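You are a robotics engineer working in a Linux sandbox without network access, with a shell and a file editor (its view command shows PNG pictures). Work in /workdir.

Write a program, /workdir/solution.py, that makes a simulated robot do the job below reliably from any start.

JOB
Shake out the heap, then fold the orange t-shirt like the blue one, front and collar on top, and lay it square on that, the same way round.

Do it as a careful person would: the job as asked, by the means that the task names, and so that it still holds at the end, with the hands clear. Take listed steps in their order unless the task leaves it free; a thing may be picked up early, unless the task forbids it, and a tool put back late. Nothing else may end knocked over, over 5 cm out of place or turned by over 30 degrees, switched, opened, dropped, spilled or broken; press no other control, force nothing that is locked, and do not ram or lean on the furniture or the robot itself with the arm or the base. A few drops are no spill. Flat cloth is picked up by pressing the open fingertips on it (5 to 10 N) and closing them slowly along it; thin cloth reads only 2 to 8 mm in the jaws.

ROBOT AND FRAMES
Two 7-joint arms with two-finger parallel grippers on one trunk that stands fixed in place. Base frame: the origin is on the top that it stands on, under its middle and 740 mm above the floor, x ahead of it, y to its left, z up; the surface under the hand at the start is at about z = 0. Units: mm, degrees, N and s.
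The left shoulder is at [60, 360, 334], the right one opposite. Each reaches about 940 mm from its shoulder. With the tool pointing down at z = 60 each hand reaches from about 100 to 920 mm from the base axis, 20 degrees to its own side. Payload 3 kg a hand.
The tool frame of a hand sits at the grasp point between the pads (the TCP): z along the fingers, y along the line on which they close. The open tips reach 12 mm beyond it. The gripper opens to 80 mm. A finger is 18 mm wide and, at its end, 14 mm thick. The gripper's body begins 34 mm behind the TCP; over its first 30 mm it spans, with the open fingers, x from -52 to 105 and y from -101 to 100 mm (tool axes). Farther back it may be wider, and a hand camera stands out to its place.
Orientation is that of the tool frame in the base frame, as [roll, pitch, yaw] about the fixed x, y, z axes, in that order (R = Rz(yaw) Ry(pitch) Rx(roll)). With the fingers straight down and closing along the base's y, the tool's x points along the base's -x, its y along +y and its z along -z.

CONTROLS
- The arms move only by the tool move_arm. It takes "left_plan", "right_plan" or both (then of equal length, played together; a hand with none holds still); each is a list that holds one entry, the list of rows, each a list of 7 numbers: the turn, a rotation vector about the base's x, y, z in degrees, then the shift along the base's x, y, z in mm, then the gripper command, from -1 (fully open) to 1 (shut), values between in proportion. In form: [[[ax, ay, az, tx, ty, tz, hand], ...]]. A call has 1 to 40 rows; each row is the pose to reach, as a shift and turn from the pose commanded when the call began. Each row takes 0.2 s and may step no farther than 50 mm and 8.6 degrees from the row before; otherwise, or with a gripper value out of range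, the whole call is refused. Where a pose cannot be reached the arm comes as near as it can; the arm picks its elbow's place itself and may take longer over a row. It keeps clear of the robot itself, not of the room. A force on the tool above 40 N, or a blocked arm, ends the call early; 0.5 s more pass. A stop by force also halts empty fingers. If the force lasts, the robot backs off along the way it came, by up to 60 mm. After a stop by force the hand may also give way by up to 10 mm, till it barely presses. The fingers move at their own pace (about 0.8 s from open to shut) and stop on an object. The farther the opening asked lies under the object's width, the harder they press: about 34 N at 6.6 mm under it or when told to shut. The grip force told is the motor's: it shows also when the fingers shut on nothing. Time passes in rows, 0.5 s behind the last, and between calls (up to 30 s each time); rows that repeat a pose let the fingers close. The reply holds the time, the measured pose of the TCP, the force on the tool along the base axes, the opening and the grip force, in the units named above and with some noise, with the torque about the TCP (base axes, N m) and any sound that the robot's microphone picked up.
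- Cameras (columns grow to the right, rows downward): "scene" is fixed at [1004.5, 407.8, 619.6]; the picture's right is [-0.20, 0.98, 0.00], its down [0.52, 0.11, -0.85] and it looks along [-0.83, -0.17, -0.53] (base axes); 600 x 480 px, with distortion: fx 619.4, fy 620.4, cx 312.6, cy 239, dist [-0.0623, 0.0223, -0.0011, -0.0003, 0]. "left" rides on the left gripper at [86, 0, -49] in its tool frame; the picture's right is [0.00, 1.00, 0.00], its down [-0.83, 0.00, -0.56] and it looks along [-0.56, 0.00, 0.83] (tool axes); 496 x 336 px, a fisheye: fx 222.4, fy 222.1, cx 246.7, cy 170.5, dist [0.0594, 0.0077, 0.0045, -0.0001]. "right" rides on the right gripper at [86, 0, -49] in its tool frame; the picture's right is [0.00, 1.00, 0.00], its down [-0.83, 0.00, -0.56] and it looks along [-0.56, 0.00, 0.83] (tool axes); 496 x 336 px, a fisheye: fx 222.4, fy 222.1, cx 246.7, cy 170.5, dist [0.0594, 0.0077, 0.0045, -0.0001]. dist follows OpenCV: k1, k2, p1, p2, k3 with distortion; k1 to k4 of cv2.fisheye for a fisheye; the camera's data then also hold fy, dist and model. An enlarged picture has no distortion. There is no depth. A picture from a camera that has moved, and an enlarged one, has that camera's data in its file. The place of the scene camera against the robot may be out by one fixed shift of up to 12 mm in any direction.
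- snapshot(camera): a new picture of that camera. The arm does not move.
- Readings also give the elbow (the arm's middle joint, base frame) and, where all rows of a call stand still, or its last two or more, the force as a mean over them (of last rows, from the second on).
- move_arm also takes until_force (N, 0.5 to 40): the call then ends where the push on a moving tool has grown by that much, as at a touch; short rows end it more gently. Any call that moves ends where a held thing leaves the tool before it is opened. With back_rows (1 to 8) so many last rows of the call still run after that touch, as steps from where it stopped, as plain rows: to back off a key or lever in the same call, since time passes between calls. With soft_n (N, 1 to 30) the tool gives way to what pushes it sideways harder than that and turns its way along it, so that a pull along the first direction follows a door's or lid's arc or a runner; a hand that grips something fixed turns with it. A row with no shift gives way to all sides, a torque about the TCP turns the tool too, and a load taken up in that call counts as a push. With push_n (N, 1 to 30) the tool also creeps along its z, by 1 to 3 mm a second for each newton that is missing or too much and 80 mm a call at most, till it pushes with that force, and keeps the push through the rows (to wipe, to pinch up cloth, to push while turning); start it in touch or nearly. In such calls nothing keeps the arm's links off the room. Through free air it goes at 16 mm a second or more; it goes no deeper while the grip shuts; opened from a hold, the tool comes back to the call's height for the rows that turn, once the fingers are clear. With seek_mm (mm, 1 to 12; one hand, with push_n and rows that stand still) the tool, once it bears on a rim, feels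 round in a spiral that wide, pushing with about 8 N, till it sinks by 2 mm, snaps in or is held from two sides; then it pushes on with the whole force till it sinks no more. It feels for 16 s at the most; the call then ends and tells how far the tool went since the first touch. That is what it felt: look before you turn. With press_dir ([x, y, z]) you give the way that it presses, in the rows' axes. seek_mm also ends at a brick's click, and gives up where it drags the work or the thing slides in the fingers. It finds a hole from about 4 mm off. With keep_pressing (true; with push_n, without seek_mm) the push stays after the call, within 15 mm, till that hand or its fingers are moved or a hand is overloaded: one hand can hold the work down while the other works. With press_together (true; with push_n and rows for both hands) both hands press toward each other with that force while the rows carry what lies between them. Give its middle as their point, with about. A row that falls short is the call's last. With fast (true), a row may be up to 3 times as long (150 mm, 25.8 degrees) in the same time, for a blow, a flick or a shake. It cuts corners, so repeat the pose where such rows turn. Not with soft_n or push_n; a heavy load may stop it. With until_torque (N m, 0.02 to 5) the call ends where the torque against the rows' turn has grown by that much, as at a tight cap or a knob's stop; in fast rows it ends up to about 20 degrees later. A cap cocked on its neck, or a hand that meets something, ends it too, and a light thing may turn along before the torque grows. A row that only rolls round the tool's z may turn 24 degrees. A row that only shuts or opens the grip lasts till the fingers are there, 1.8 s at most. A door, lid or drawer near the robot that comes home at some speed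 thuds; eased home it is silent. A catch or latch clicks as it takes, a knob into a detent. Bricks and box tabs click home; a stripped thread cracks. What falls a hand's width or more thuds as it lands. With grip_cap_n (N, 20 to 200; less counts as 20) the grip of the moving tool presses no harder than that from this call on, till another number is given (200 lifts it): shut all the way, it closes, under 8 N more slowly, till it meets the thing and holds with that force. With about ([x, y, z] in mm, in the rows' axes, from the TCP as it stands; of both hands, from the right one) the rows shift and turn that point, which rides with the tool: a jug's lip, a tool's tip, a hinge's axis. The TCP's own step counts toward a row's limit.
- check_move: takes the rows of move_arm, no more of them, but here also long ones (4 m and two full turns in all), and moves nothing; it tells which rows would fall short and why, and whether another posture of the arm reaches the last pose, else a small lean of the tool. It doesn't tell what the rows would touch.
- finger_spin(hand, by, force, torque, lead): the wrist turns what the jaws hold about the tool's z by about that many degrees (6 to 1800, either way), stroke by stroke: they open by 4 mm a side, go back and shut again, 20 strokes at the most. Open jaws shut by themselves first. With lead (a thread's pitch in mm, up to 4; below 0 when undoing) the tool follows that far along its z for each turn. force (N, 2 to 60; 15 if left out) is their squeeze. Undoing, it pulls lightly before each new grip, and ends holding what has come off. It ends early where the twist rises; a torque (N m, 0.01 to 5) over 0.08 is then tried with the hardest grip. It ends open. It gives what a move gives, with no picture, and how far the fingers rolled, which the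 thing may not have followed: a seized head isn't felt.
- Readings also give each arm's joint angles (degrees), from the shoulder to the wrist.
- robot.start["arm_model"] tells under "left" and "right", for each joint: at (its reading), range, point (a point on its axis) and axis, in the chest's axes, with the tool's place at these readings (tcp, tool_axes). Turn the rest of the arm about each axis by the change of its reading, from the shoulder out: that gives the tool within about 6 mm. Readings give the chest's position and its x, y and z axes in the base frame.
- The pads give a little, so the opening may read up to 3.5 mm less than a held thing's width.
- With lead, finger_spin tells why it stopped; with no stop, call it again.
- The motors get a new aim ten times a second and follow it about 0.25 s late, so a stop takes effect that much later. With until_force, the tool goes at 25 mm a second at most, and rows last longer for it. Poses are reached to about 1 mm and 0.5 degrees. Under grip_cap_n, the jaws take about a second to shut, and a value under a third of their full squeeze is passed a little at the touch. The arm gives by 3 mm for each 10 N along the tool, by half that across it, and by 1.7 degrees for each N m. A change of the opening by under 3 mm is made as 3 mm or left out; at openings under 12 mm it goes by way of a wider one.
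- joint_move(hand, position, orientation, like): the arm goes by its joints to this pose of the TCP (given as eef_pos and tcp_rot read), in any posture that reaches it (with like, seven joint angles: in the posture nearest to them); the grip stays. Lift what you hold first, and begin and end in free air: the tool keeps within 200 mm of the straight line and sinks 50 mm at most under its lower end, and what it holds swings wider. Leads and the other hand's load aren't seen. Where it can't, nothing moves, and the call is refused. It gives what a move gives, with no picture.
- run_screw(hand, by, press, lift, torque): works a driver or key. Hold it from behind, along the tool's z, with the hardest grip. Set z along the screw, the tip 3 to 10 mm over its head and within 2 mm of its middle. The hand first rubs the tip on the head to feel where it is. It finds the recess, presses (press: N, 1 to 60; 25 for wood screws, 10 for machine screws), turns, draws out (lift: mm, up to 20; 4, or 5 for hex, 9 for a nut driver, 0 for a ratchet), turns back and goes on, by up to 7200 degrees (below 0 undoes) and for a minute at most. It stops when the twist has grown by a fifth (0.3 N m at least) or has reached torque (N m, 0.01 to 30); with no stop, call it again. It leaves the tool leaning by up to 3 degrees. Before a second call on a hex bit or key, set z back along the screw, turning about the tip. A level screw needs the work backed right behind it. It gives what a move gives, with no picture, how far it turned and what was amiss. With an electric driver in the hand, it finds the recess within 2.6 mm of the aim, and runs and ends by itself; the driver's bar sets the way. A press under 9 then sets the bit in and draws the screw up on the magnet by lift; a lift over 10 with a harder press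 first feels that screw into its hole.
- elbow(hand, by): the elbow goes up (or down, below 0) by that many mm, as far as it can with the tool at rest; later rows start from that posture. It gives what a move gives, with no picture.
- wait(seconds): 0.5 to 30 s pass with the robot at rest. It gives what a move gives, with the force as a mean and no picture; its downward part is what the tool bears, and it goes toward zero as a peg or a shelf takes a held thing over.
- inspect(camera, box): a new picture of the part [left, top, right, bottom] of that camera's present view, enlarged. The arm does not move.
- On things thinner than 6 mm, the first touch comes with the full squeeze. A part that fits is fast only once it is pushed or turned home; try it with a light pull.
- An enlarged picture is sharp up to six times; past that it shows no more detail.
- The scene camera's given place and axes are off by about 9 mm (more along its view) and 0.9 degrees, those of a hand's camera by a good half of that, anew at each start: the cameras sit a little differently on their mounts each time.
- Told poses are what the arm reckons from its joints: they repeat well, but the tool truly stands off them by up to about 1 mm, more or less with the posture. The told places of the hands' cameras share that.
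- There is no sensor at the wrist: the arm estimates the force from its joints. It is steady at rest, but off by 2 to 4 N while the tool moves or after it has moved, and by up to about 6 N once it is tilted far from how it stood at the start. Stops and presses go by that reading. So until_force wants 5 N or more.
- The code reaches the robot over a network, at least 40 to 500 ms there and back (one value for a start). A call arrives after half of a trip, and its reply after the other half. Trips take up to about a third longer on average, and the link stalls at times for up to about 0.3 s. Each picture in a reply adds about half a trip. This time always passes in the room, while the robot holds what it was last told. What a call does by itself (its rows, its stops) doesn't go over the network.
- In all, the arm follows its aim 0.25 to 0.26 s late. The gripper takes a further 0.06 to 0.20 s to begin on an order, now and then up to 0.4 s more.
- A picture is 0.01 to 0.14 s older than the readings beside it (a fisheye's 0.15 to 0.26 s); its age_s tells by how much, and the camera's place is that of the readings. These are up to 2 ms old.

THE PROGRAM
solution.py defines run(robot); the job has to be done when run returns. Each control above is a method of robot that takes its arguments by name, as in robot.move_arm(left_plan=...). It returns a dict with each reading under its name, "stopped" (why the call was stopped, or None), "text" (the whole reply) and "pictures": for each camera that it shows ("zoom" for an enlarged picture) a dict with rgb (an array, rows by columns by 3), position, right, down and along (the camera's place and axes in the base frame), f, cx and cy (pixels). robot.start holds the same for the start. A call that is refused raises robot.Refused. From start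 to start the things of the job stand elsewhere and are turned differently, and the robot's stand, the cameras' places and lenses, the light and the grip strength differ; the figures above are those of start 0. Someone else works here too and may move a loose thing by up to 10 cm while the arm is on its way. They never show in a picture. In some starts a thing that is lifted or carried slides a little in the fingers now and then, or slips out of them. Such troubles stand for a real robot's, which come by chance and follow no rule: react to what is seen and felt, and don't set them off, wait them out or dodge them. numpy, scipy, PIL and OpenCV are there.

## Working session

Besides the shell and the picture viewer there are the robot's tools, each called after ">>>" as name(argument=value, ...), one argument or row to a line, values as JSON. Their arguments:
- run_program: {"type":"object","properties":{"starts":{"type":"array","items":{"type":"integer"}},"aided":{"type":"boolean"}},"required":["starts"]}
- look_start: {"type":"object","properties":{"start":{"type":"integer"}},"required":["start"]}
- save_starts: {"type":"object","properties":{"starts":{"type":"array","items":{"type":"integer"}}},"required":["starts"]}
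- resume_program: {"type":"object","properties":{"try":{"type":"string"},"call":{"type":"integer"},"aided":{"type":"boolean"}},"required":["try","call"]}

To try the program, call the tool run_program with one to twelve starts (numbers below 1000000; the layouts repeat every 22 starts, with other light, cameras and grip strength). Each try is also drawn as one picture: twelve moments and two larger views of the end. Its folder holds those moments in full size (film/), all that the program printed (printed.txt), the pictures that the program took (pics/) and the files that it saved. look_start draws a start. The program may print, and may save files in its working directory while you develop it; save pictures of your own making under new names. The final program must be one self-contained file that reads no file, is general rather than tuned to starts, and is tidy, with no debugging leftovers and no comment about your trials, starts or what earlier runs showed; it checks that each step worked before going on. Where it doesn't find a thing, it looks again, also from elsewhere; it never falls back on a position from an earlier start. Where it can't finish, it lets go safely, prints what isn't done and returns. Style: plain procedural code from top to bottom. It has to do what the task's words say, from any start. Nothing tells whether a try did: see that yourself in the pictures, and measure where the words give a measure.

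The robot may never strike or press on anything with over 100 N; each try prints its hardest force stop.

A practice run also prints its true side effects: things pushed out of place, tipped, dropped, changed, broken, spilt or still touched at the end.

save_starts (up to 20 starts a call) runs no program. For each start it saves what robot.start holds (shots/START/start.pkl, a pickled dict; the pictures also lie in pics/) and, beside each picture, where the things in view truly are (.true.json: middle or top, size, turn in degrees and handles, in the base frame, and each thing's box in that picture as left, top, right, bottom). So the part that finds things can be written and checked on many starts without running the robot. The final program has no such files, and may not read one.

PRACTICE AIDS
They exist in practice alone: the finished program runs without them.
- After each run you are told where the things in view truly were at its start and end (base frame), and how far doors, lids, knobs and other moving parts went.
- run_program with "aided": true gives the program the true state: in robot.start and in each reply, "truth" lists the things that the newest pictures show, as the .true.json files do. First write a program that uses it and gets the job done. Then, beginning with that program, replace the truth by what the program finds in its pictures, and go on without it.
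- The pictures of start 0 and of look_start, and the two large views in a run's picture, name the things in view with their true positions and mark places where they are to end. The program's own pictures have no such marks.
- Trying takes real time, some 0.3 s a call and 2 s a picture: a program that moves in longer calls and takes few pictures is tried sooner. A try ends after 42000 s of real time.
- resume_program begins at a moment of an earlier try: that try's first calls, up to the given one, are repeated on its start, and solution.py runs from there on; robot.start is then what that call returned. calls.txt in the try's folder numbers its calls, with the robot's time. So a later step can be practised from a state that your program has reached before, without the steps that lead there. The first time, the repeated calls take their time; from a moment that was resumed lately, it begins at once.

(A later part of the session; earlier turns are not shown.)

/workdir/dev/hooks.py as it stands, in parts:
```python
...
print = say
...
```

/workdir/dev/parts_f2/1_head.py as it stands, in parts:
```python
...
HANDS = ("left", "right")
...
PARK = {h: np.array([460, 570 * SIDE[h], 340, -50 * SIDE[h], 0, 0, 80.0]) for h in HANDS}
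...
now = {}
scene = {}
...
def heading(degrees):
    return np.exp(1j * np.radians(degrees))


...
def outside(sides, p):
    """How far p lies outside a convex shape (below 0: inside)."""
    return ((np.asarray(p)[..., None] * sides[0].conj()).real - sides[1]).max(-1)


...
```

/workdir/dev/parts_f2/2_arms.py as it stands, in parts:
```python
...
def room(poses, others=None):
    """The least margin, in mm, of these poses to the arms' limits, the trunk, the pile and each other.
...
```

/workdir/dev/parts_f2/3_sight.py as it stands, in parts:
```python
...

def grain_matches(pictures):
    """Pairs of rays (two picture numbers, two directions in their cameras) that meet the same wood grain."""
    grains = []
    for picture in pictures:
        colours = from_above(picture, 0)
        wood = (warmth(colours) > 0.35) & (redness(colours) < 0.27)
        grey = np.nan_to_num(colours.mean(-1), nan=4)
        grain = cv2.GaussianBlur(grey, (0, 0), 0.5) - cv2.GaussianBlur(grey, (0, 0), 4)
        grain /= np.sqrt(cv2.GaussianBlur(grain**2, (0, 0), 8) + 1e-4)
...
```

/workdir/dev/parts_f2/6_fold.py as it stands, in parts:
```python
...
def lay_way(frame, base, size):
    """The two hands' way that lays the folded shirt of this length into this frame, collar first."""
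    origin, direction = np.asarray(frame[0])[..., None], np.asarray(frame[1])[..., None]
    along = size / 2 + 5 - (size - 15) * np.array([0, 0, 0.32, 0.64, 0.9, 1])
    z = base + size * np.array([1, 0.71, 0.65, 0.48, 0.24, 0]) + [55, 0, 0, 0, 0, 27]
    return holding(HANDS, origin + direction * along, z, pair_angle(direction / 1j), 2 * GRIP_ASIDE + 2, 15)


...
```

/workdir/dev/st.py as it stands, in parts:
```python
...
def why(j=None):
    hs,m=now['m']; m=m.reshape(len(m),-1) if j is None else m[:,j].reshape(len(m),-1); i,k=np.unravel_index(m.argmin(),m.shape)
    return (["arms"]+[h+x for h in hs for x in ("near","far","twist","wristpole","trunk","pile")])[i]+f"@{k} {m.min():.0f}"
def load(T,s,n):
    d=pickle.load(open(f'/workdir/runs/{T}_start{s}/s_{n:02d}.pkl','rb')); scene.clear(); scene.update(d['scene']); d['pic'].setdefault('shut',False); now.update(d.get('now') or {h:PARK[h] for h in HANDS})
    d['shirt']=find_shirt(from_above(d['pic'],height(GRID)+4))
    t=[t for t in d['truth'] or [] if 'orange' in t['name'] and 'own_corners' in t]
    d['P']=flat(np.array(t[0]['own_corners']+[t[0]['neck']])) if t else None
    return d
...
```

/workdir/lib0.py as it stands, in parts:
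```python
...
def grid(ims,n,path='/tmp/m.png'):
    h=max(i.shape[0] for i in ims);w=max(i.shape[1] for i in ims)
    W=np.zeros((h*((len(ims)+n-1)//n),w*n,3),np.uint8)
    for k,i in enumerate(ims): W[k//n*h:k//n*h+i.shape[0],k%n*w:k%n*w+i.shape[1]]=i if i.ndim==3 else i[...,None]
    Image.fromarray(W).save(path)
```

```bash
cd /workdir && ls shots/1 shots/1/pics; cat > /tmp/g.py <<'EOF'
exec(open('/workdir/dev/st.py').read())
import json
SC=pickle.load(open('/workdir/dev/scenes_all.pkl','rb'))
now.update({h:PARK[h].copy() for h in HANDS})
for L in (13,16,18):
    for f in glob.glob(f'/workdir/shots/{L}/pics/*.true.json'):
        j=json.load(open(f)); print(L,f[-22:],[(t['name'],t.get('centre'),t.get('yaw')) for t in (j if isinstance(j,list) else j.get('things',[]))])
for L in (1,2,10,17):
    scene.update(SC[L]); P=scene['pile']; del scene['pile']
    height=lambda p,s=45: 0*np.real(p)
    d=(np.arange(-300,301,20)[:,None]+1j*np.arange(-300,301,20)).ravel()
    for rot in (0,-20,20):
        m=room(lay_way((P[0]+d,P[1]*heading(rot)+0*d),41,205)).min(-1)
        for th in (0,12):
            ok=(m>th)&(outside(scene['table'],P[0]+d)<-110); k=np.argmin(abs(d)+1e4*~ok); print(L,np.round(P[0]),rot,th,d[k],np.round(d[k]/P[1]),m[k].round())
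    room(lay_way(P,41,205)); print(why())
EOF
python3 /tmp/g.py
```

```text
shots/1:
pics
start.pkl

shots/1/pics:
000_left.json
000_left.png
000_left.true.json
000_right.json
000_right.png
000_right.true.json
000_scene.json
000_scene.png
000_scene.true.json
13 cs/000_scene.true.json [('orange t-shirt', [413.0, 271.0, 33.0], None), ('folded blue t-shirt', [573.0, 39.0, 30.0], 124.0), ('folded yellow t-shirt', [573.0, 33.0, 10.0], 121.0)]
13 cs/000_right.true.json [('orange t-shirt', [413.0, 271.0, 33.0], None), ('folded blue t-shirt', [573.0, 39.0, 30.0], 124.0), ('folded yellow t-shirt', [573.0, 33.0, 10.0], 121.0)]
13 ics/000_left.true.json [('orange t-shirt', [413.0, 271.0, 33.0], None), ('folded blue t-shirt', [573.0, 39.0, 30.0], 124.0), ('folded yellow t-shirt', [573.0, 33.0, 10.0], 121.0)]
16 cs/000_scene.true.json [('orange t-shirt', [477.0, 292.0, 33.0], None), ('folded blue t-shirt', [607.0, 86.0, 30.0], 120.0), ('folded yellow t-shirt', [606.0, 81.0, 10.0], 118.0)]
16 cs/000_right.true.json [('orange t-shirt', [477.0, 292.0, 33.0], None), ('folded blue t-shirt', [607.0, 86.0, 30.0], 120.0), ('folded yellow t-shirt', [606.0, 81.0, 10.0], 118.0)]
16 ics/000_left.true.json [('orange t-shirt', [477.0, 292.0, 33.0], None), ('folded blue t-shirt', [607.0, 86.0, 30.0], 120.0), ('folded yellow t-shirt', [606.0, 81.0, 10.0], 118.0)]
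18 cs/000_scene.true.json [('orange t-shirt', [422.0, 274.0, 33.0], None), ('folded blue t-shirt', [594.0, 64.0, 30.0], 136.0), ('folded yellow t-shirt', [594.0, 56.0, 10.0], 134.0)]
18 cs/000_right.true.json [('orange t-shirt', [422.0, 274.0, 33.0], None), ('folded blue t-shirt', [594.0, 64.0, 30.0], 136.0), ('folded yellow t-shirt', [594.0, 56.0, 10.0], 134.0)]
18 ics/000_left.true.json [('orange t-shirt', [422.0, 274.0, 33.0], None), ('folded blue t-shirt', [594.0, 64.0, 30.0], 136.0), ('folded yellow t-shirt', [594.0, 56.0, 10.0], 134.0)]
1 (186-559j) 0 0 (260+180j) (-124-291j) 2.0
1 (186-559j) 0 12 (260+240j) (-92-342j) 13.0
1 (186-559j) -20 0 (280+300j) (-77-403j) 6.0
1 (186-559j) -20 12 (300+300j) (-94-414j) 12.0
1 (186-559j) 20 0 (240+180j) (-107-280j) 0.0
1 (186-559j) 20 12 (260+180j) (-124-291j) 15.0
arms@0 -91
2 (313-495j) 0 0 (120+200j) (64-224j) 0.0
2 (313-495j) 0 12 (200+200j) (9-283j) 18.0
2 (313-495j) -20 0 (220+220j) (10-311j) 11.0
2 (313-495j) -20 12 (220+260j) (39-338j) 13.0
2 (313-495j) 20 0 (120+80j) (-24-142j) 3.0
2 (313-495j) 20 12 (140+140j) (6-198j) 14.0
leftfar@5 -91
10 (581+296j) 0 0 0j (-0-0j) -94.0
10 (581+296j) 0 12 0j (-0-0j) -94.0
10 (581+296j) -20 0 (-40-20j) (24-38j) 4.0
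10 (581+296j) -20 12 (-40-40j) (44-36j) 14.0
10 (581+296j) 20 0 0j (-0-0j) -93.0
10 (581+296j) 20 12 0j (-0-0j) -93.0
rightnear@5 -94
17 (365-537j) 0 0 (100+180j) (52-199j) 3.0
17 (365-537j) 0 12 (140+240j) (65-270j) 14.0
17 (365-537j) -20 0 (160+260j) (65-298j) 10.0
17 (365-537j) -20 12 (160+280j) (78-313j) 13.0
17 (365-537j) 20 0 (60+120j) (40-128j) 0.0
17 (365-537j) 20 12 (80+140j) (39-156j) 13.0
leftfar@5 -195
```

```bash
cd /workdir && cat > /tmp/g2.py <<'EOF'
import sys; sys.path.insert(0,'/workdir')
from lib0 import *
import glob
ims=[]
for L in (1,2,17,10,13,18,16,3,9):
    f=glob.glob(f'shots/{L}/pics/*scene.png')
    if f: i=np.array(Image.open(f[0]).convert('RGB'))
    else:
        import pickle; i=pickle.load(open(f'shots/{L}/start.pkl','rb'))['pictures']['scene']['rgb'].copy()
    ims.append(cv2.putText(cv2.resize(i,(500,400)),str(L),(5,25),0,.9,(255,255,0),2))
grid(ims,3)
EOF
python3 /tmp/g2.py
```

```text
(no output)
```

View /tmp/m.png

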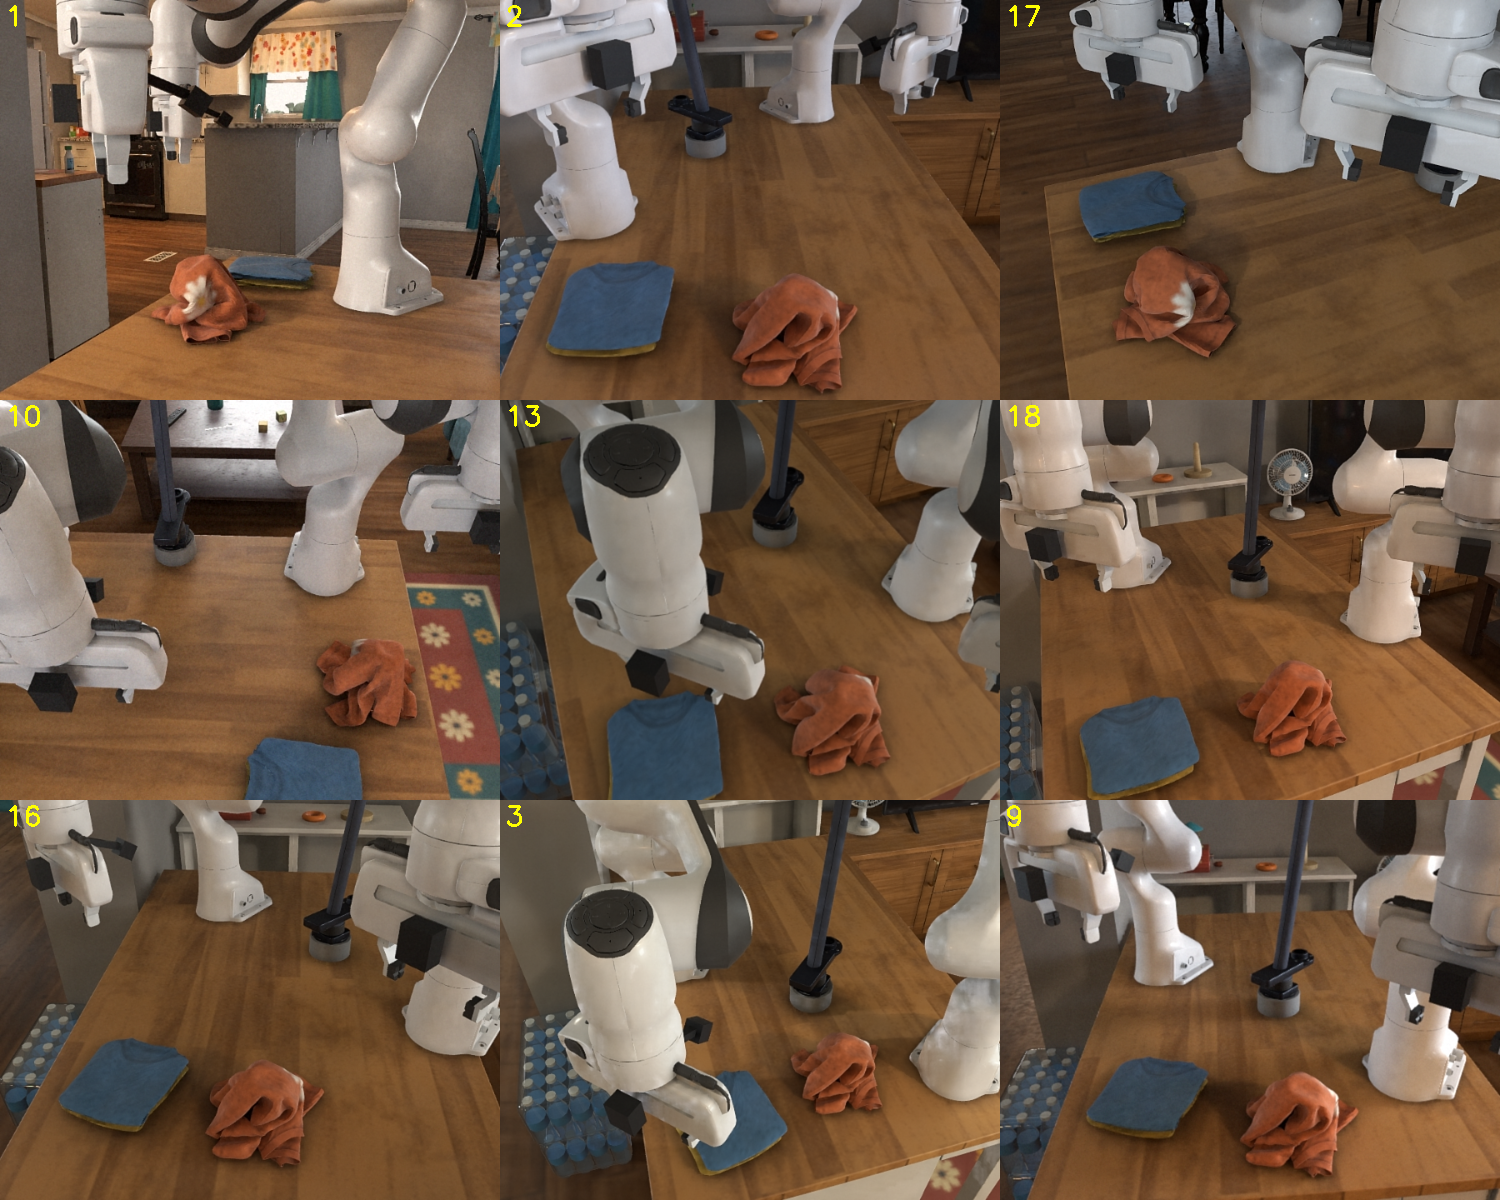

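```bash
cd /workdir && for s in 1193 1199 1192 1190; do echo == $s; awk '/laid hem/{p=1} p' runs/060_start$s/log.txt | grep -vE "fit|true|blue at" | cut -c1-250 | head -24; done; for s in 1196 1197; do echo == $s;  grep -E "^L|laid|sleeve,|broken|top|recover" runs/060_start$s/log.txt | cut -c1-150 | head -28; done
```

```text
== 1193
   laid hem (510,-15)@0 400 span 256 off pile -79 t=145 c=68 l[290, 113, 183, -90, 0, 0] op 4.2 r[290, -143, 183, 90, 0, 0] op 2.5
   release t=146 c=69 l[199, 113, 27, -90, 11, -9] op 4.2 r[199, -143, 29, 90, 14, 17] op 2.5
L6 t=156 c=74 real=1279 step=hem mid (337,-6) area 113 print 0 whole True held []
   top (12,10)@1 True [[175, 216, 206], [198, 198, 180]]
   widths [[175, 216, 206, 182, 142, 143, 143, 144, 144, 144, 137], [198, 198, 180, 142, 144, 143, 143, 142, 145, 144, 146]] [[[-356, -138, 12], [-360, 129, 4], [-84, 213, 3], [-63, -195, 1], [-7, 14, 46], [-169, 3, 14]]]
   pinch t=170 c=79 l[419, 172, 15, -179, 0, 0] op 1.9 [z15.9 F3 [z15.3 F4
   release t=173 c=80 l[431, -50, 71, -179, 0, 0] op 1.9
   pinch t=188 c=86 r[445, -174, 14, 1, 0, 0] op 2.3 [z15.6 F-1 [z15.3 F0
   release t=190 c=87 r[450, 30, 71, 1, 0, 0] op 2.3
L7 t=195 c=91 real=1467 step=sleeve mid (335,-4) area 55 print 0 whole True held []
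   widths [[83, 78, 71, 79, 80, 80, 81, 81, 82, 82, 77], [81, 80, 72, 69, 71, 73, 73, 72, 70, 72, 66]] [[[-348, 3, 7], [-353, 35, 13], [-102, -13, 50], [-61, 19, 60], [-3, 13, 42], [-167, 4, 28]]]
   pinch t=215 c=98 l[182, 57, 16, -89, 0, 0] op 2.5 r[184, -67, 16, 91, 0, 0] op 2.5 [z17.1 F8 [z17.4 F4 [z17.5 F6 [z17.9 F3
   release t=219 c=99 l[482, 59, 79, -89, 0, 10] op 2.5 r[484, -67, 79, 91, 0, -10] op 2.5
L8 t=226 c=104 real=1658 step=half mid (428,-5) area 27 print 0 whole True held []
   widths [[81, 79, 77, 80, 0, 0, 0, 0, 0, 0, 0], [83, 85, 82, 81, 0, 0, 0, 0, 0, 0, 0]] [[[-15, 0, 67], [-11, 29, 57], [-96, -16, 49], [-57, 18, 59], [5, 12, 44], [-92, 0, 44]]]
   pinch t=245 c=111 l[379, 53, 18, -87, 0, 7] op 6.3 r[385, -70, 18, 93, 0, -6] op 4.2 [z18.9 F7 [z19.9 F4 [z19.1 F8 [z19.2 F5
   hang [[[-32, 4, 144], [-40, -43, 150], [18, 16, 207], [-23, -25, 147], [20, -13, 95], [-4, -3, 215]]]
   pile (522,-12)@-140 [([525.0, -9.0, 30.0], 129.0), ([520.0, -17.0, 10.0], 127.0)]
   release t=254 c=117 l[545, 89, 68, -50, -10, 12] op 5.0 r[626, -9, 68, 130, 10, -12] op 3.8
L9 t=262 c=123 real=2075 step=folded mid (522,-8) area 31 print 4150 whole True held []
   folded OK size (213,169) fill 0.87 jut [6, 13, 2, 4] at (-5,0)@-5 12
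The orange t-shirt lies folded on the blue one.
end t=262 c=124 real=2076
== 1199
   laid hem (480,0)@0 370 span 256 off pile 56 t=136 c=68 l[260, 128, 142, -90, 4, -1] op 3.0 r[260, -128, 142, 90, 4, 1] op 2.3
   release t=137 c=69 l[140, 128, 28, -90, 12, -13] op 3.0 r[140, -128, 28, 90, 12, 13] op 2.3
L6 t=146 c=74 real=1220 step=hem mid (293,4) area 120 print 0 whole True held []
   top (8,5)@0 True [[172, 220, 213], [159, 219, 208]]
   widths [[172, 220, 213, 198, 145, 145, 143, 143, 143, 143, 141], [159, 219, 208, 196, 148, 146, 143, 143, 143, 143, 148]] [[[-375, -136, 26], [-381, 132, 16], [-92, 218, 7], [-86, -209, 10], [-6, 2, 3], [-187, -1, 4]]]
   pinch t=158 c=78 l[387, 194, 15, -180, 0, 0] op 2.3 [z16.2 F2 [z15.7 F1
   release t=160 c=79 l[397, -38, 30, -180, 0, 0] op 2.3
   pinch t=175 c=85 r[389, -177, 15, 0, 0, 0] op 2.3 [z15.8 F2 [z15.6 F3
   release t=177 c=86 r[397, 39, 30, 0, 0, 0] op 2.3
   pile (602,93)@-129 []
L7 t=186 c=91 real=1399 step=sleeve mid (287,3) area 54 print 0 whole True held []
   widths [[72, 75, 70, 70, 68, 70, 71, 71, 71, 68, 66], [69, 71, 71, 71, 73, 73, 75, 73, 70, 73, 73]] [[[-377, -65, 12], [-381, 44, 6], [-105, -29, 17], [-92, 48, 38], [-6, 3, 2], [-187, 0, 11]]]
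   pinch t=206 c=98 l[165, 64, 16, -90, 0, 0] op 3.2 r[166, -60, 18, 90, 0, 0] op 2.8 [z17.5 F7 [z17.6 F5 [z19.2 F5 STOP [z18.0 F4
   release t=210 c=99 l[438, 68, 38, -90, 0, 10] op 3.2 r[439, -58, 38, 90, 0, -10] op 1.8
L8 t=218 c=104 real=1595 step=half mid (399,4) area 24 print 0 whole True held []
   widths [[77, 74, 70, 67, 0, 0, 0, 0, 0, 0, 0], [74, 77, 81, 81, 0, 0, 0, 0, 0, 0, 0]] [[[-86, -47, 42], [-67, 15, 49], [-96, -39, 14], [-83, 43, 22], [-2, 4, 2], [-94, -2, 19]]]
   pinch t=237 c=111 l[351, 62, 19, -85, 0, 3] op 3.7 r[361, -62, 19, 95, 0, -4] op 3.9 [z20.3 F5 STOP [z20.2 F7 [z20.5 F8 [z21.3 F2
   hang [[[-23, 48, 111], [-38, -47, 109], [8, 45, 156], [-4, -42, 163], [37, 9, 100], [2, 0, 200]]]
   release t=245 c=117 l[604, 193, 69, -39, -12, 9] op 3.5 r[702, 114, 69, 141, 2, -17] op 3.7
L9 t=254 c=123 real=1920 step=folded mid (603,89) area 32 print 3462 whole True held []
   folded NO size (201,194) fill 0.82 jut [7, 10, 1, 15] at (-0,-0)@3 6
time limit
end t=254 c=124 real=1921
== 1192
   laid hem (507,31)@7 355 span 256 off pile 41 t=123 c=56 l[272, 130, 142, -82, 2, -1] op 3.1 r[306, -124, 142, 98, 0, 0] op 3.8
   release t=124 c=57 l[153, 114, 27, -82, 11, -7] op 3.1 r[187, -140, 27, 98, 9, 9] op 3.8
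L5 t=133 c=62 real=1150 step=hem mid (320,14) area 113 print 0 whole True held []
   top (6,-6)@-2 True [[162, 217, 202], [165, 165, 162]]
   widths [[162, 217, 202, 188, 145, 145, 143, 143, 143, 141, 141], [165, 165, 162, 147, 145, 144, 144, 142, 141, 141, 149]] [[[-362, -136, 27], [-376, 127, 18], [-78, 209, 8], [-70, -145, 30], [-2, 5, 7], [-181, 2, 5]]]
   pinch t=144 c=66 l[408, 198, 15, -175, 0, 0] op 2.9 [z15.8 F0 [z15.6 F2
   release t=147 c=67 l[435, -16, 30, -175, 0, 0] op 2.6
   pinch t=161 c=73 r[426, -116, 16, 5, 0, 0] op 3.6 [z17.1 F2 [z17.3 F2
   release t=163 c=74 r[419, 21, 30, 5, 0, 0] op 3.6
L6 t=172 c=79 real=1319 step=sleeve mid (314,-1) area 61 print 0 whole True held []
   widths [[72, 74, 74, 75, 75, 72, 70, 70, 75, 96, 73], [77, 77, 80, 74, 77, 74, 84, 105, 134, 134, 86]] [[[-312, -132, 25], [-325, 96, 11], [-68, -29, 14], [-69, 39, 28], [0, 3, 2], [-175, -4, 10]]]
   pinch t=184 c=83 l[179, 54, 18, -175, 0, 0] op 3.6 [z18.8 F4 STOP [z18.2 F6
   release t=186 c=84 l[152, 26, 30, -175, 15, -6] op 3.4
   wrist off right [211.0, -123.0, 16.0, 185.0, 6.0, 1.0, 28.0] [56.2, 15.6, 11.6, 166.0, 54.8, 2.6, -172.4]
   pinch t=200 c=90 r[209, -109, 15, 185, 4, 0] op 2.4 [z16.5 F1 [z15.9 F2
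   release t=202 c=91 r[159, -51, 30, 185, 2, 1] op 2.4
L7 t=211 c=96 real=1466 step=corner mid (311,2) area 57 print 0 whole True held []
   widths [[79, 79, 82, 77, 72, 72, 68, 63, 60, 58, 56], [72, 72, 77, 74, 77, 77, 79, 79, 91, 102, 114]] [[[-364, -61, 15], [-361, 52, 19], [-80, -22, 13], [-84, 43, 29], [-12, 11, 2], [-189, -3, 10]]]
   pinch t=225 c=101 r[172, -84, 16, 185, 2, 0] op 2.6 [z17.2 F4 [z16.3 F1
   release t=227 c=102 r[143, -45, 30, 185, 15, 6] op 2.6
L8 t=238 c=107 real=1550 step=corner mid (315,6) area 55 print 0 whole True held []
   widths [[79, 79, 82, 75, 75, 72, 70, 65, 63, 63, 61], [72, 72, 77, 74, 77, 79, 79, 81, 79, 76, 73]] [[[-385, -16, 4], [-360, 57, 19], [-80, -22, 14], [-85, 43, 29], [-12, 11, 2], [-190, -1, 10]]]
   pinch t=256 c=114 l[175, 56, 16, -85, 0, 0] op 2.2 r[186, -68, 17, 95, 0, 0] op 3.4 [z17.4 F4 [z17.0 F2 [z18.5 F3 STOP [z18.1 F4
   release t=261 c=115 l[459, 93, 38, -85, -1, 10] op 1.9 r[470, -32, 38, 95, 1, -10] op 3.1
== 1190
   laid hem (675,-12)@23 400 span 256 off pile 508 t=139 c=68 l[422, 22, 142, -68, 0, 0] op 2.5 r[520, -214, 142, 112, 0, 0] op 3.0
   release t=141 c=69 l[311, -24, 20, -68, 0, 0] op 2.5 r[409, -260, 20, 112, 0, 0] op 3.0
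L6 t=150 c=74 real=1305 step=hem mid (508,-73) area 118 print 0 whole True held []
   top (20,4)@0 True [[162, 210, 211], [137, 203, 201]]
   widths [[162, 210, 211, 194, 147, 146, 145, 147, 146, 144, 146], [137, 203, 201, 191, 146, 146, 146, 147, 145, 144, 145]] [[[-378, -143, 13], [-389, 141, 12], [-105, 210, 10], [-84, -186, 14], [-7, 5, 10], [-188, 1, 5]]]
   pinch t=164 c=79 l[530, 129, 15, -157, 0, 0] op 2.1 [z16.2 F0 [z15.7 F2
   release t=166 c=80 l[621, -67, 30, -157, 0, 0] op 1.9
   pinch t=180 c=86 r[665, -196, 15, 23, 0, 0] op 4.4 [z16.3 F2 [z16.3 F2
   release t=182 c=87 r[596, -10, 30, 23, 0, 0] op 3.2
L7 t=187 c=91 real=1461 step=sleeve mid (501,-76) area 60 print 0 whole True held []
   widths [[78, 77, 73, 75, 74, 73, 75, 76, 89, 117, 105], [77, 78, 79, 78, 79, 77, 75, 74, 76, 76, 74]] [[[-383, -39, 5], [-340, 122, 11], [-115, -12, 15], [-82, 43, 32], [-8, 6, 5], [-186, 3, 10]]]
   pinch t=198 c=95 r[346, -51, 16, 23, 0, 0] op 3.0 [z17.4 F5 [z16.3 F2
   release t=200 c=96 r[334, -106, 30, 23, 0, 0] op 3.0
L8 t=206 c=100 real=1542 step=corner mid (502,-81) area 59 print 0 whole True held []
   widths [[79, 77, 76, 75, 77, 76, 72, 71, 72, 71, 70], [72, 75, 76, 78, 79, 80, 78, 79, 80, 81, 82]] [[[-387, -47, 5], [-375, 44, 21], [-122, -9, 15], [-89, 45, 32], [-14, 11, 5], [-193, 0, 10]]]
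   pinch t=226 c=107 l[328, -90, 16, -67, -4, 9] op 2.7 r[376, -205, 17, 113, 0, 0] op 3.0 [z17.5 F3 [z17.5 F2 [z18.3 F8 [z18.7 F4
   release t=230 c=108 l[658, 54, 38, -67, -4, 9] op 2.5 r[706, -62, 38, 113, 4, -9] op 2.9
   pile (314,-495)@133 []
L9 t=238 c=113 real=1703 step=half mid (618,-31) area 30 print 0 whole True held []
   widths [[85, 78, 74, 70, 0, 0, 0, 0, 0, 0, 0], [79, 80, 84, 88, 0, 0, 0, 0, 0, 0, 0]] [[[28, -39, 17], [23, 24, 4], [-104, -12, 14], [-71, 47, 26], [-2, 16, 2], [-85, 0, 15]]]
   pinch t=256 c=120 l[537, -2, 19, -62, -5, 9] op 4.4 r[596, -111, 20, 118, 5, -9] op 2.7 [z20.4 F7 [z21.6 F4 [z20.8 F9 [z21.0 F4
   hang [[[-13, 67, 60], [-24, -62, 64], [10, 6, 133], [-13, -37, 95], [37, -11, 48], [2, -1, 153]]]
   release t=265 c=126 l[580, 23, 27, -90, 0, 15] op 4.2 r[580, -103, 27, 90, 0, -15] op 2.7
L10 t=273 c=132 real=2028 step=folded mid (494,-41) area 32 print 5125 whole True held []
== 1196
L1 t=32 c=19 real=40 step=start mid (364,366) area 27 print 762 whole True held []
   laid line (270,-41)@-105 270 span 0 off pile 242 t=56 c=26 l[340, 220, 150, -105, 2, 0] op 4.2
L2 t=59 c=29 real=523 step=line mid (303,153) area 28 print 0 whole False held ['left']
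   laid line (270,-41)@-105 270 span 0 off pile 242 t=94 c=39 l[340, 220, 150, -105, 2, 0] op 4.2
L3 t=98 c=42 real=874 step=line mid (273,105) area 39 print 0 whole False held ['left']
step broken off: stopped in row 10 (right hand): the arm was blocked (forearm on something outside); the commanded pose is now the measured one
   recover t=113 c=47 l[385, 202, 421, -93, 10, -1] op 4.2 r[347, -128, 419, 84, 7, 4] op 5.6 ['[z17.9 F2', '[z17.8 F4']
   laid line (270,-41)@-105 270 span 0 off pile 242 t=131 c=54 l[340, 220, 150, -105, 2, 0] op 4.2
L4 t=134 c=57 real=1199 step=line mid (301,82) area 47 print 0 whole False held ['left']
   laid tips (395,0)@0 150 span 355 off pile 131 t=155 c=64 l[245, 128, 155, -90, 6, -2] op 4.2 r[245, -128, 155, 90, 6, 2] op 6.2
L5 t=155 c=67 real=1456 step=held area 37 print 0 [[[9, 143, 2], [-3, -136, 4], [-149, -141, 150], [-150, 109, 149], [-186, 0, 21], [-120, 11, 53]]]
L6 t=169 c=74 real=1517 step=tips mid (302,19) area 63 print 0 whole True held []
   laid hem (481,162)@30 325 span 256 off pile -38 t=199 c=84 l[227, 163, 183, -60, 17, -5] op 3.9 r[355, -58, 183, 120, 0, 0] op 2.5
L7 t=209 c=90 real=1732 step=hem mid (339,80) area 99 print 2900 whole True held []
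   top (10,4)@0 True [[137, 172, 190], [183, 202, 182]]
   sleeve, crosswise True
   laid line (270,-41)@-105 270 span 0 off pile 239 t=232 c=97 l[340, 220, 150, -105, 2, 0] op 3.9
L8 t=235 c=100 real=1937 step=line mid (303,98) area 42 print 0 whole False held ['left']
   laid tips (395,0)@0 150 span 355 off pile 127 t=256 c=107 l[245, 128, 155, -90, 6, -2] op 3.9 r[245, -128, 155, 90, 6, 2] op 3.6
L9 t=256 c=110 real=2160 step=held area 30 print 0 [[[-152, -139, 141], [-67, -48, 28], [-149, 115, 149], [10, -97, 1], [-56, 127, 2], [-122, 10, 44]]
   laid tips (395,0)@0 150 span 355 off pile 127 t=280 c=119 l[245, 128, 155, -90, 6, -2] op 3.9 r[245, -128, 155, 90, 6, 2] op 3.4
L10 t=280 c=122 real=2367 step=held area 37 print 0 [[[-5, -126, 4], [7, 150, 2], [-149, 115, 148], [-151, -141, 148], [-93, 17, 12], [-121, 14, 45]]]
L11 t=294 c=129 real=2416 step=tips mid (298,12) area 61 print 0 whole True held []
   laid hem (481,162)@30 325 span 256 off pile -38 t=323 c=139 l[227, 163, 183, -60, 17, -5] op 2.8 r[355, -58, 183, 120, 0, 0] op 2.2
L12 t=333 c=145 real=2573 step=hem mid (328,83) area 98 print 0 whole True held []
   top (3,12)@1 True [[146, 161, 164], [181, 174, 159]]
L13 t=367 c=160 real=2706 step=sleeve mid (317,77) area 54 print 0 whole True held []
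L14 t=406 c=177 real=2818 step=corner mid (317,82) area 51 print 0 whole True held []
== 1197
L1 t=30 c=19 real=36 step=start mid (313,280) area 28 print 1125 whole True held []
   laid line (295,-134)@-60 270 span 0 off pile 114 t=58 c=26 l[160, 100, 150, -60, 13, -5] op 3.6
L2 t=61 c=29 real=555 step=line mid (209,27) area 44 print 3762 whole True held ['left']
   laid tips (275,0)@0 150 span 355 off pile 51 t=81 c=36 l[125, 128, 155, -90, 24, -10] op 3.4 r[125, -128, 155, 90, 24, 10] op 3.3
L3 t=81 c=39 real=790 step=held area 29 print 0 [[[-154, -144, 150], [-91, -11, 14], [-156, 120, 140], [-15, -90, 1], [-51, 139, 2], [-129, 25, 45]]]
   laid tips (275,0)@0 150 span 355 off pile 51 t=108 c=48 l[125, 128, 155, -90, 24, -10] op 3.8 r[125, -128, 155, 90, 24, 10] op 3.3
L4 t=108 c=51 real=1057 step=held area 23 print 0 [[[-154, -144, 149], [-58, -138, 2], [-58, 172, 1], [-107, 104, 13], [-150, 148, 131], [-134, 28, 43
   laid tips (275,0)@0 150 span 355 off pile 51 t=131 c=60 l[125, 128, 155, -90, 24, -10] op 3.6 r[125, -128, 155, 90, 24, 10] op 3.1
L5 t=131 c=63 real=1289 step=held area 15 print 0 [[[-155, -144, 148], [-85, -56, 7], [-155, 136, 146], [-78, -120, 1], [-105, 90, 2], [-127, -2, 42]]
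   laid tips (275,0)@0 150 span 337 off pile 51 t=157 c=72 l[125, 128, 155, -90, 24, -10] op 2.7 r[125, -128, 155, 90, 24, 10] op 3.4
L6 t=157 c=75 real=1572 step=held None [[[-146, -183, 43], [-152, -72, 61], [-155, 136, 146], [-155, -143, 143], [-161, -6, 2], [-154, -38, 57]]]
   laid line (230,41)@105 270 span 0 off pile 86 t=175 c=81 r[300, -220, 150, 105, 10, 2] op 3.4
L7 t=179 c=84 real=1773 step=line mid (302,-114) area 28 print 1562 whole False held ['right']
   laid tips (275,-15)@0 150 span 355 off pile 59 t=200 c=91 l[125, 113, 155, -90, 20, -9] op 3.6 r[125, -143, 155, 90, 30, 12] op 3.4
L8 t=200 c=94 real=2068 step=held None [[[-135, -181, 43], [-151, -59, 39], [-167, 137, 138], [-156, -143, 144], [-185, -5, 2], [-154, -27, 62]]]
   laid line (295,-134)@-60 270 span 0 off pile 111 t=225 c=100 l[160, 100, 150, -60, 13, -5] op 3.4
L9 t=228 c=103 real=2278 step=line mid (249,-17) area 42 print 75 whole True held ['left']
   laid tips (275,-15)@0 150 span 355 off pile 56 t=247 c=110 l[125, 113, 155, -90, 20, -9] op 3.4 r[125, -143, 155, 90, 30, 12] op 3.8
L10 t=247 c=113 real=2441 step=held area 34 print 0 [[[-10, -122, 2], [-9, 150, 8], [-167, 136, 136], [-155, -142, 144], [-85, -1, 12], [-121, 12, 48]
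L11 t=264 c=120 real=2506 step=tips mid (178,-7) area 59 print 0 whole True held []
   laid hem (530,-19)@-23 325 span 256 off pile 27 t=294 c=130 l[376, 183, 184, -112, 0, 0] op 3.3 r[278, -53, 184, 68, 0, 0] op 3.8
L12 t=304 c=136 real=2649 step=hem mid (379,51) area 99 print 0 whole True held []
   top (23,4)@0 True [[133, 186, 176], [113, 136, 173]]
L13 t=343 c=153 real=2775 step=sleeve mid (371,43) area 62 print 0 whole True held []
L14 t=382 c=170 real=2889 step=corner mid (384,38) area 54 print 0 whole True held []
L15 t=400 c=179 real=2945 step=corner mid (384,40) area 54 print 0 whole True held []
L16 t=431 c=192 real=3072 step=half mid (460,7) area 29 print 0 whole True held []
L17 t=467 c=211 real=3281 step=folded mid (410,40) area 42 print 4238 whole True held []
```

```bash
cd /workdir && grep -B7 -A2 "blocked" runs/060_start1196/log.txt runs/059_start1174/log.txt | cut -c1-330; grep -l blocked runs/*/log.txt; sed -n 40,52p runs/060_start1196/calls.txt | cut -c1-400; ls runs/060_start1196
```

```text
runs/060_start1196/log.txt-   laid line (270,-41)@-105 270 span 0 off pile 242 t=56 c=26 l[340, 220, 150, -105, 2, 0] op 4.2
runs/060_start1196/log.txt-   blue at (547,167) [141.0]
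runs/060_start1196/log.txt-L2 t=59 c=29 real=523 step=line mid (303,153) area 28 print 0 whole False held ['left']
runs/060_start1196/log.txt-   pinch t=84 c=36 l[236, 69, 15, -90, 0, 0] op 4.2 [z16.0 F-0 [z15.8 F1
runs/060_start1196/log.txt-   laid line (270,-41)@-105 270 span 0 off pile 242 t=94 c=39 l[340, 220, 150, -105, 2, 0] op 4.2
runs/060_start1196/log.txt-L3 t=98 c=42 real=874 step=line mid (273,105) area 39 print 0 whole False held ['left']
runs/060_start1196/log.txt-   pinch t=109 c=46 r[193, -1, 17, 60, 7, 12] op 5.9 [z17.9 F2 [z17.8 F4
runs/060_start1196/log.txt:step broken off: stopped in row 10 (right hand): the arm was blocked (forearm on something outside); the commanded pose is now the measured one
runs/060_start1196/log.txt-   recover t=113 c=47 l[385, 202, 421, -93, 10, -1] op 4.2 r[347, -128, 419, 84, 7, 4] op 5.6 ['[z17.9 F2', '[z17.8 F4']
runs/060_start1196/log.txt-   laid line (270,-41)@-105 270 span 0 off pile 242 t=131 c=54 l[340, 220, 150, -105, 2, 0] op 4.2
--
runs/059_start1174/log.txt-L18 t=398 c=194 real=3234 step=held area 20 print 0 [[[-151, 115, 147], [-87, -34, 5], [-152, -128, 145], [3, 37, 2], [-114, -162, 20], [-117, -31, 46]]]
runs/059_start1174/log.txt-   fit 70 0.62 (351,-86)@-22
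runs/059_start1174/log.txt-   pinch t=411 c=200 l[378, 35, 14, -120, 0, 0] op 3.8 [z15.7 F0 [z14.9 F1
runs/059_start1174/log.txt-   laid tips (395,0)@0 150 span 333 off pile 129 t=419 c=203 l[245, 128, 155, -90, 6, -2] op 3.8 r[245, -128, 155, 90, 6, 2] op 6.5
runs/059_start1174/log.txt-L19 t=419 c=206 real=3419 step=held area 24 print 0 [[[2, 92, 2], [-107, -145, 2], [-152, -127, 145], [-150, 140, 144], [-136, -30, 21], [-131, -17, 60]]]
runs/059_start1174/log.txt-   fit 70 0.51 (360,-65)@-36
runs/059_start1174/log.txt-   pinch t=433 c=212 l[384, 72, 15, -105, 0, 0] op 3.8 [z16.3 F3 [z15.9 F3
runs/059_start1174/log.txt:step broken off: stopped in row 9 (right hand): the arm was blocked; the commanded pose is now the measured one
runs/059_start1174/log.txt-   recover t=435 c=213 l[392, 146, 420, -95, 0, 0] op 3.8 r[333, -163, 420, 90, 17, 3] op 6.5 ['[z16.3 F3', '[z15.9 F3']
runs/059_start1174/log.txt-time limit
runs/019_start24/log.txt
runs/019_start25/log.txt
runs/019_start27/log.txt
runs/019_start31/log.txt
runs/019_start34/log.txt
runs/019_start36/log.txt
runs/019_start41/log.txt
runs/034_start100/log.txt
runs/036_start162/log.txt
runs/036_start169/log.txt
runs/037_start184/log.txt
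runs/059_start1174/log.txt
runs/060_start1196/log.txt
40 97.7 s joint_move
41 99.0 s wait
42 99.4 s snapshot
43 102.0 s joint_move
44 103.2 s move_arm
45 105.9 s move_arm
46 109.4 s move_arm
47 113.1 s move_arm
48 114.4 s wait
49 116.2 s move_arm
50 117.8 s move_arm
51 121.5 s joint_move
52 123.8 s move_arm
calls.txt
film
film.png
log.txt
m_05.pkl
m_09.pkl
m_10.pkl
pics
printed.txt
s_01.pkl
s_02.pkl
s_03.pkl
s_04.pkl
s_06.pkl
s_07.pkl
s_08.pkl
s_11.pkl
s_12.pkl
s_13.pkl
s_14.pkl
s_15.pkl
s_16.pkl
solution.py
v_01.png
v_02.png
v_03.png
v_04.png
v_05.png
v_06.png
v_07.png
v_08.png
v_09.png
v_10.png
v_11.png
v_12.png
v_13.png
v_14.png
v_15.png
v_16.png
x_01hang.png
x_02done.png
z_16.png
```

```bash
cd /workdir && grep -h -A1 "blocked" runs/03[4-7]*/log.txt | cut -c1-300; head -c 2500 runs/037_start184/log.txt; ls runs/060_start1196/film; python3 - <<'EOF'
import sys; sys.path.insert(0,'/workdir')
from lib0 import *
import glob
fs=sorted(glob.glob('runs/060_start1196/film/*'))
grid([cv2.resize(np.array(Image.open(f).convert('RGB')),(560,440)) for f in (fs[0],fs[3],fs[-1])],3)
EOF
```

```text
step broken off: stopped in row 4 (right hand): the arm was blocked (forearm on something outside); the commanded pose is now the measured one
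   recover t=116 c=48 l[167, 76, 181, -100, 2, 0] op 4.9 r[283, -229, 257, 109, 8, 2] op 4.9 ['[z16.5 F4', '4.9]']
step broken off: stopped in row 3 (right hand): the arm was blocked (forearm on something outside); the commanded pose is now the measured one
   recover t=121 c=51 l[168, 76, 229, -98, 2, 0] op 4.7 r[285, -229, 254, 109, 7, 2] op 33.8 ['[z16.5 F4', '4.9]']
--
step broken off: stopped in row 4 (right hand): the arm was blocked; the commanded pose is now the measured one
   recover t=113 c=48 l[320, 142, 178, -88, -1, 0] op 4.4 r[302, -181, 256, 92, 8, 1] op 4.0 ['[z15.3 F0', '4.4]']
--
step broken off: stopped in row 8 (right hand): the arm was blocked (forearm on something outside); the commanded pose is now the measured one
   recover t=326 c=139 l[305, 236, 395, -94, 21, -3] op 3.6 r[261, -114, 385, 95, 11, 3] op 4.0 ['[z15.9 F-2', '4.0]']
--
step broken off: stopped in row 6 (right hand): the arm was blocked (forearm on something outside); the commanded pose is now the measured one
   recover t=104 c=48 l[216, 118, 315, -81, 16, -5] op 3.7 r[323, -200, 345, 105, 12, 2] op 4.1 ['[z15.4 F2', '3.9]']
--
 row2    [300, -177, 270, 91, 9, 2] elbow ab (-123, 21) 636 model (-118, -22) [47, -37, -12, 161, -3, 64, -51] stopped in row 2 (right hand): the arm was blocked; the commanded pose is now the measured one
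broken stopped in row 2 (right hand): the arm was blocked; the commanded pose is now the measured one
stop     [300, -177, 270, 91, 9, 2] elbow ab (-123, 21) 636 model (-118, -22) [47, -37, -12, 161, -3, 64, -51] stopped in row 2 (right hand): the arm was blocked; the commanded pose is now the measured one
park     [460, -570, 340, 50, 0, 0] elbow ab (-3, -13) 660 model (-4, -13) [-28, -17, 1, 136, 0, 61, -78] 
--
 row2    [300, -193, 269, 91, 10, 2] elbow ab (-130, 31) 632 model (-119, -29) [48, -38, -16, 161, -6, 66, -52] stopped in row 2 (right hand): the arm was blocked; the commanded pose is now the measured one
broken stopped in row 2 (right hand): the arm was blocked; the commanded pose is now the measured one
stop     [300, -193, 269, 91, 10, 2] elbow ab (-130, 31) 632 model (-119, -29) [48, -38, -16, 161, -6, 66, -52] stopped in row 2 (right hand): the arm was blocked; the commanded pose is now the measured one
park     [460, -570, 340, 50, 0, 0] elbow ab (-3, -11) 660 model (-4, -12) [-28, -17, 1, 136, 0, 61, -78] 
--
 row2    [300, -177, 272, 91, 9, 2] elbow ab (-124, 21) 636 model (-117, -23) [47, -37, -12, 160, -3, 64, -52] stopped in row 2 (right hand): the arm was blocked; the commanded pose is now the measured one
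broken stopped in row 2 (right hand): the arm was blocked; the commanded pose is now the measured one
stop     [300, -177, 272, 91, 9, 2] elbow ab (-124, 21) 636 model (-117, -23) [47, -37, -12, 160, -3, 64, -52] stopped in row 2 (right hand): the arm was blocked; the commanded pose is now the measured one
park     [460, -570, 340, 50, 0, 0] elbow ab (-2, -12) 660 model (-4, -13) [-28, -17, 1, 136, 0, 61, -78] 
--
 row2    [301, -194, 258, 91, 10, 2] elbow ab (-124, 21) 635 model (-115, -29) [46, -37, -14, 162, -4, 63, -54] stopped in row 2 (right hand): the arm was blocked (forearm on something outside); the commanded pose is now the measured one
broken stopped in row 2 (right hand): the arm was blocked (forearm on something outside); the commanded pose is now the measured one
stop     [301, -194, 258, 91, 10, 2] elbow ab (-124, 21) 635 model (-115, -29) [46, -37, -14, 162, -4, 63, -54] stopped in row 2 (right hand): the arm was blocked (forearm on something outside); the commanded pose is now the measured one
park     [460, -570, 340, 50, 0, 0] elbow ab (-1, -13) 660 model (-4, -13) [-29, -17, 1, 136, 0, 61, -78] 
swing    [267, 92, 150, 90, 0, 0] elbow ab (122, -46) 633 model (120, -45) [66, 9, 0, 138, 0, 33, -25] 
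down     [267, 92, 90, 90, 0, 0] elbow ab (162, -60) 611 model (160, -60) [65, 17, 0, 138, 0, 25, -25] 
lift     [300, 110, 535, 90, 0, 0] elbow ab (54, -18) 655 model (54, -18) [63, -4, 0, 94, 0, 91, -27] 
laid     [300, -180, 150, 90, 4, 1] elbow ab (-37, 26) 657 model (-35, -6) [49, -21, -16, 172, -8, 33, -49] 
 row0    [299, -177, 233, 90, 7, 1] elbow ab (-112, 33) 639 model (-105, -18) [50, -35, -16, 165, -7, 55, -48] 
 row2    [300, -177, 270, 91, 9, 2] elbow ab (-123, 21) 636 model (-118, -22) [47, -37, -12, 161, -3, 64, -51] stopped in row 2 (right hand): the arm was blocked; the commanded pose is now the measured one
broken stopped in row 2 (right hand): the arm was blocked; the commanded pose is now the measured one
stop     [300, -177, 270, 91, 9, 2] elbow ab (-123, 21) 636 model (-118, -22) [47, -37, -12, 161, -3, 64, -51] stopped in row 2 (right hand): the arm was blocked; the commanded pose is now the measured one
park     [460, -570, 340, 50, 0, 0] elbow ab (-3, -13) 660 model (-4, -13) [-28, -17, 1, 136, 0, 61, -78] 
swing    [194, 118, 150, 90, 5, 2] elbow ab (123, -59) 631 model (119, -62) [67, 10, 7, 135, 5, 39, -20] 
down     [194, 118, 90, 90, 6, 2] elbow ab (159, -78) 608 model (155, -81) [69, 18, 4, 135, 7, 30, -23] 
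lift     [300, 110, 535, 90, 0, 0] elbow ab (56, -18) 655 model (54, -18) [63, -4, 0, 94, 0, 91, -27] 
laid     [300, -200, 150, 90, 8, 2] elbow ab (-42, 28) 657 model (-36, -9) [48, -22, -19, 171, -6, 37, -54] 
 row0    [299, -195, 233, 90, 9, 2] elbow ab (-114, 31) 638 model (-105, -25) [48, -35, -17, 165, -7, 58, -52] 
 row2    [300, -193, 269, 91, 10, 2] elbow ab (-130, 31) 632 model (-119, -29) [48, -38, -16, 161, -6, 66, -52] stopped in row 2 (right hand): the arm was blocked; the commanded pose is now the measured one
broken stopped in row 2 (right hand): the arm was blocked; the commanded pose is now the measured one
stop     [300, -193, 269, 91, 10, 2] elbow ab (-130, 31) 632 model (-119, -29) [48, -38, -16, 161, -6, 66, -52] stopped in row 2 (right hand): the arm was blocked; the commanded pose is now the measured one
park     [460, -570, 340, 50, 0, 0] elbow ab (-3, -11) 660 model (-4, -12) [-28, -17, 1, 136, 0, 61, -78] 
swing    [267, 92, 150, 90, 0, 0] elbow ab (123, -42) 634 model (120, -45) [62, 9, 3, 138, -2, 33, -24] 
down     [267, 92, 90, 90, 0, 0] elbow ab (163, -60) 611 model (160, -60) [65, 18, 000_0s.png
01_29s.png
02_59s.png
03_84s.png
04_109s.png
05_139s.png
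06_176s.png
07_221s.png
08_277s.png
09_327s.png
10_406s.png
11_480s.png
```

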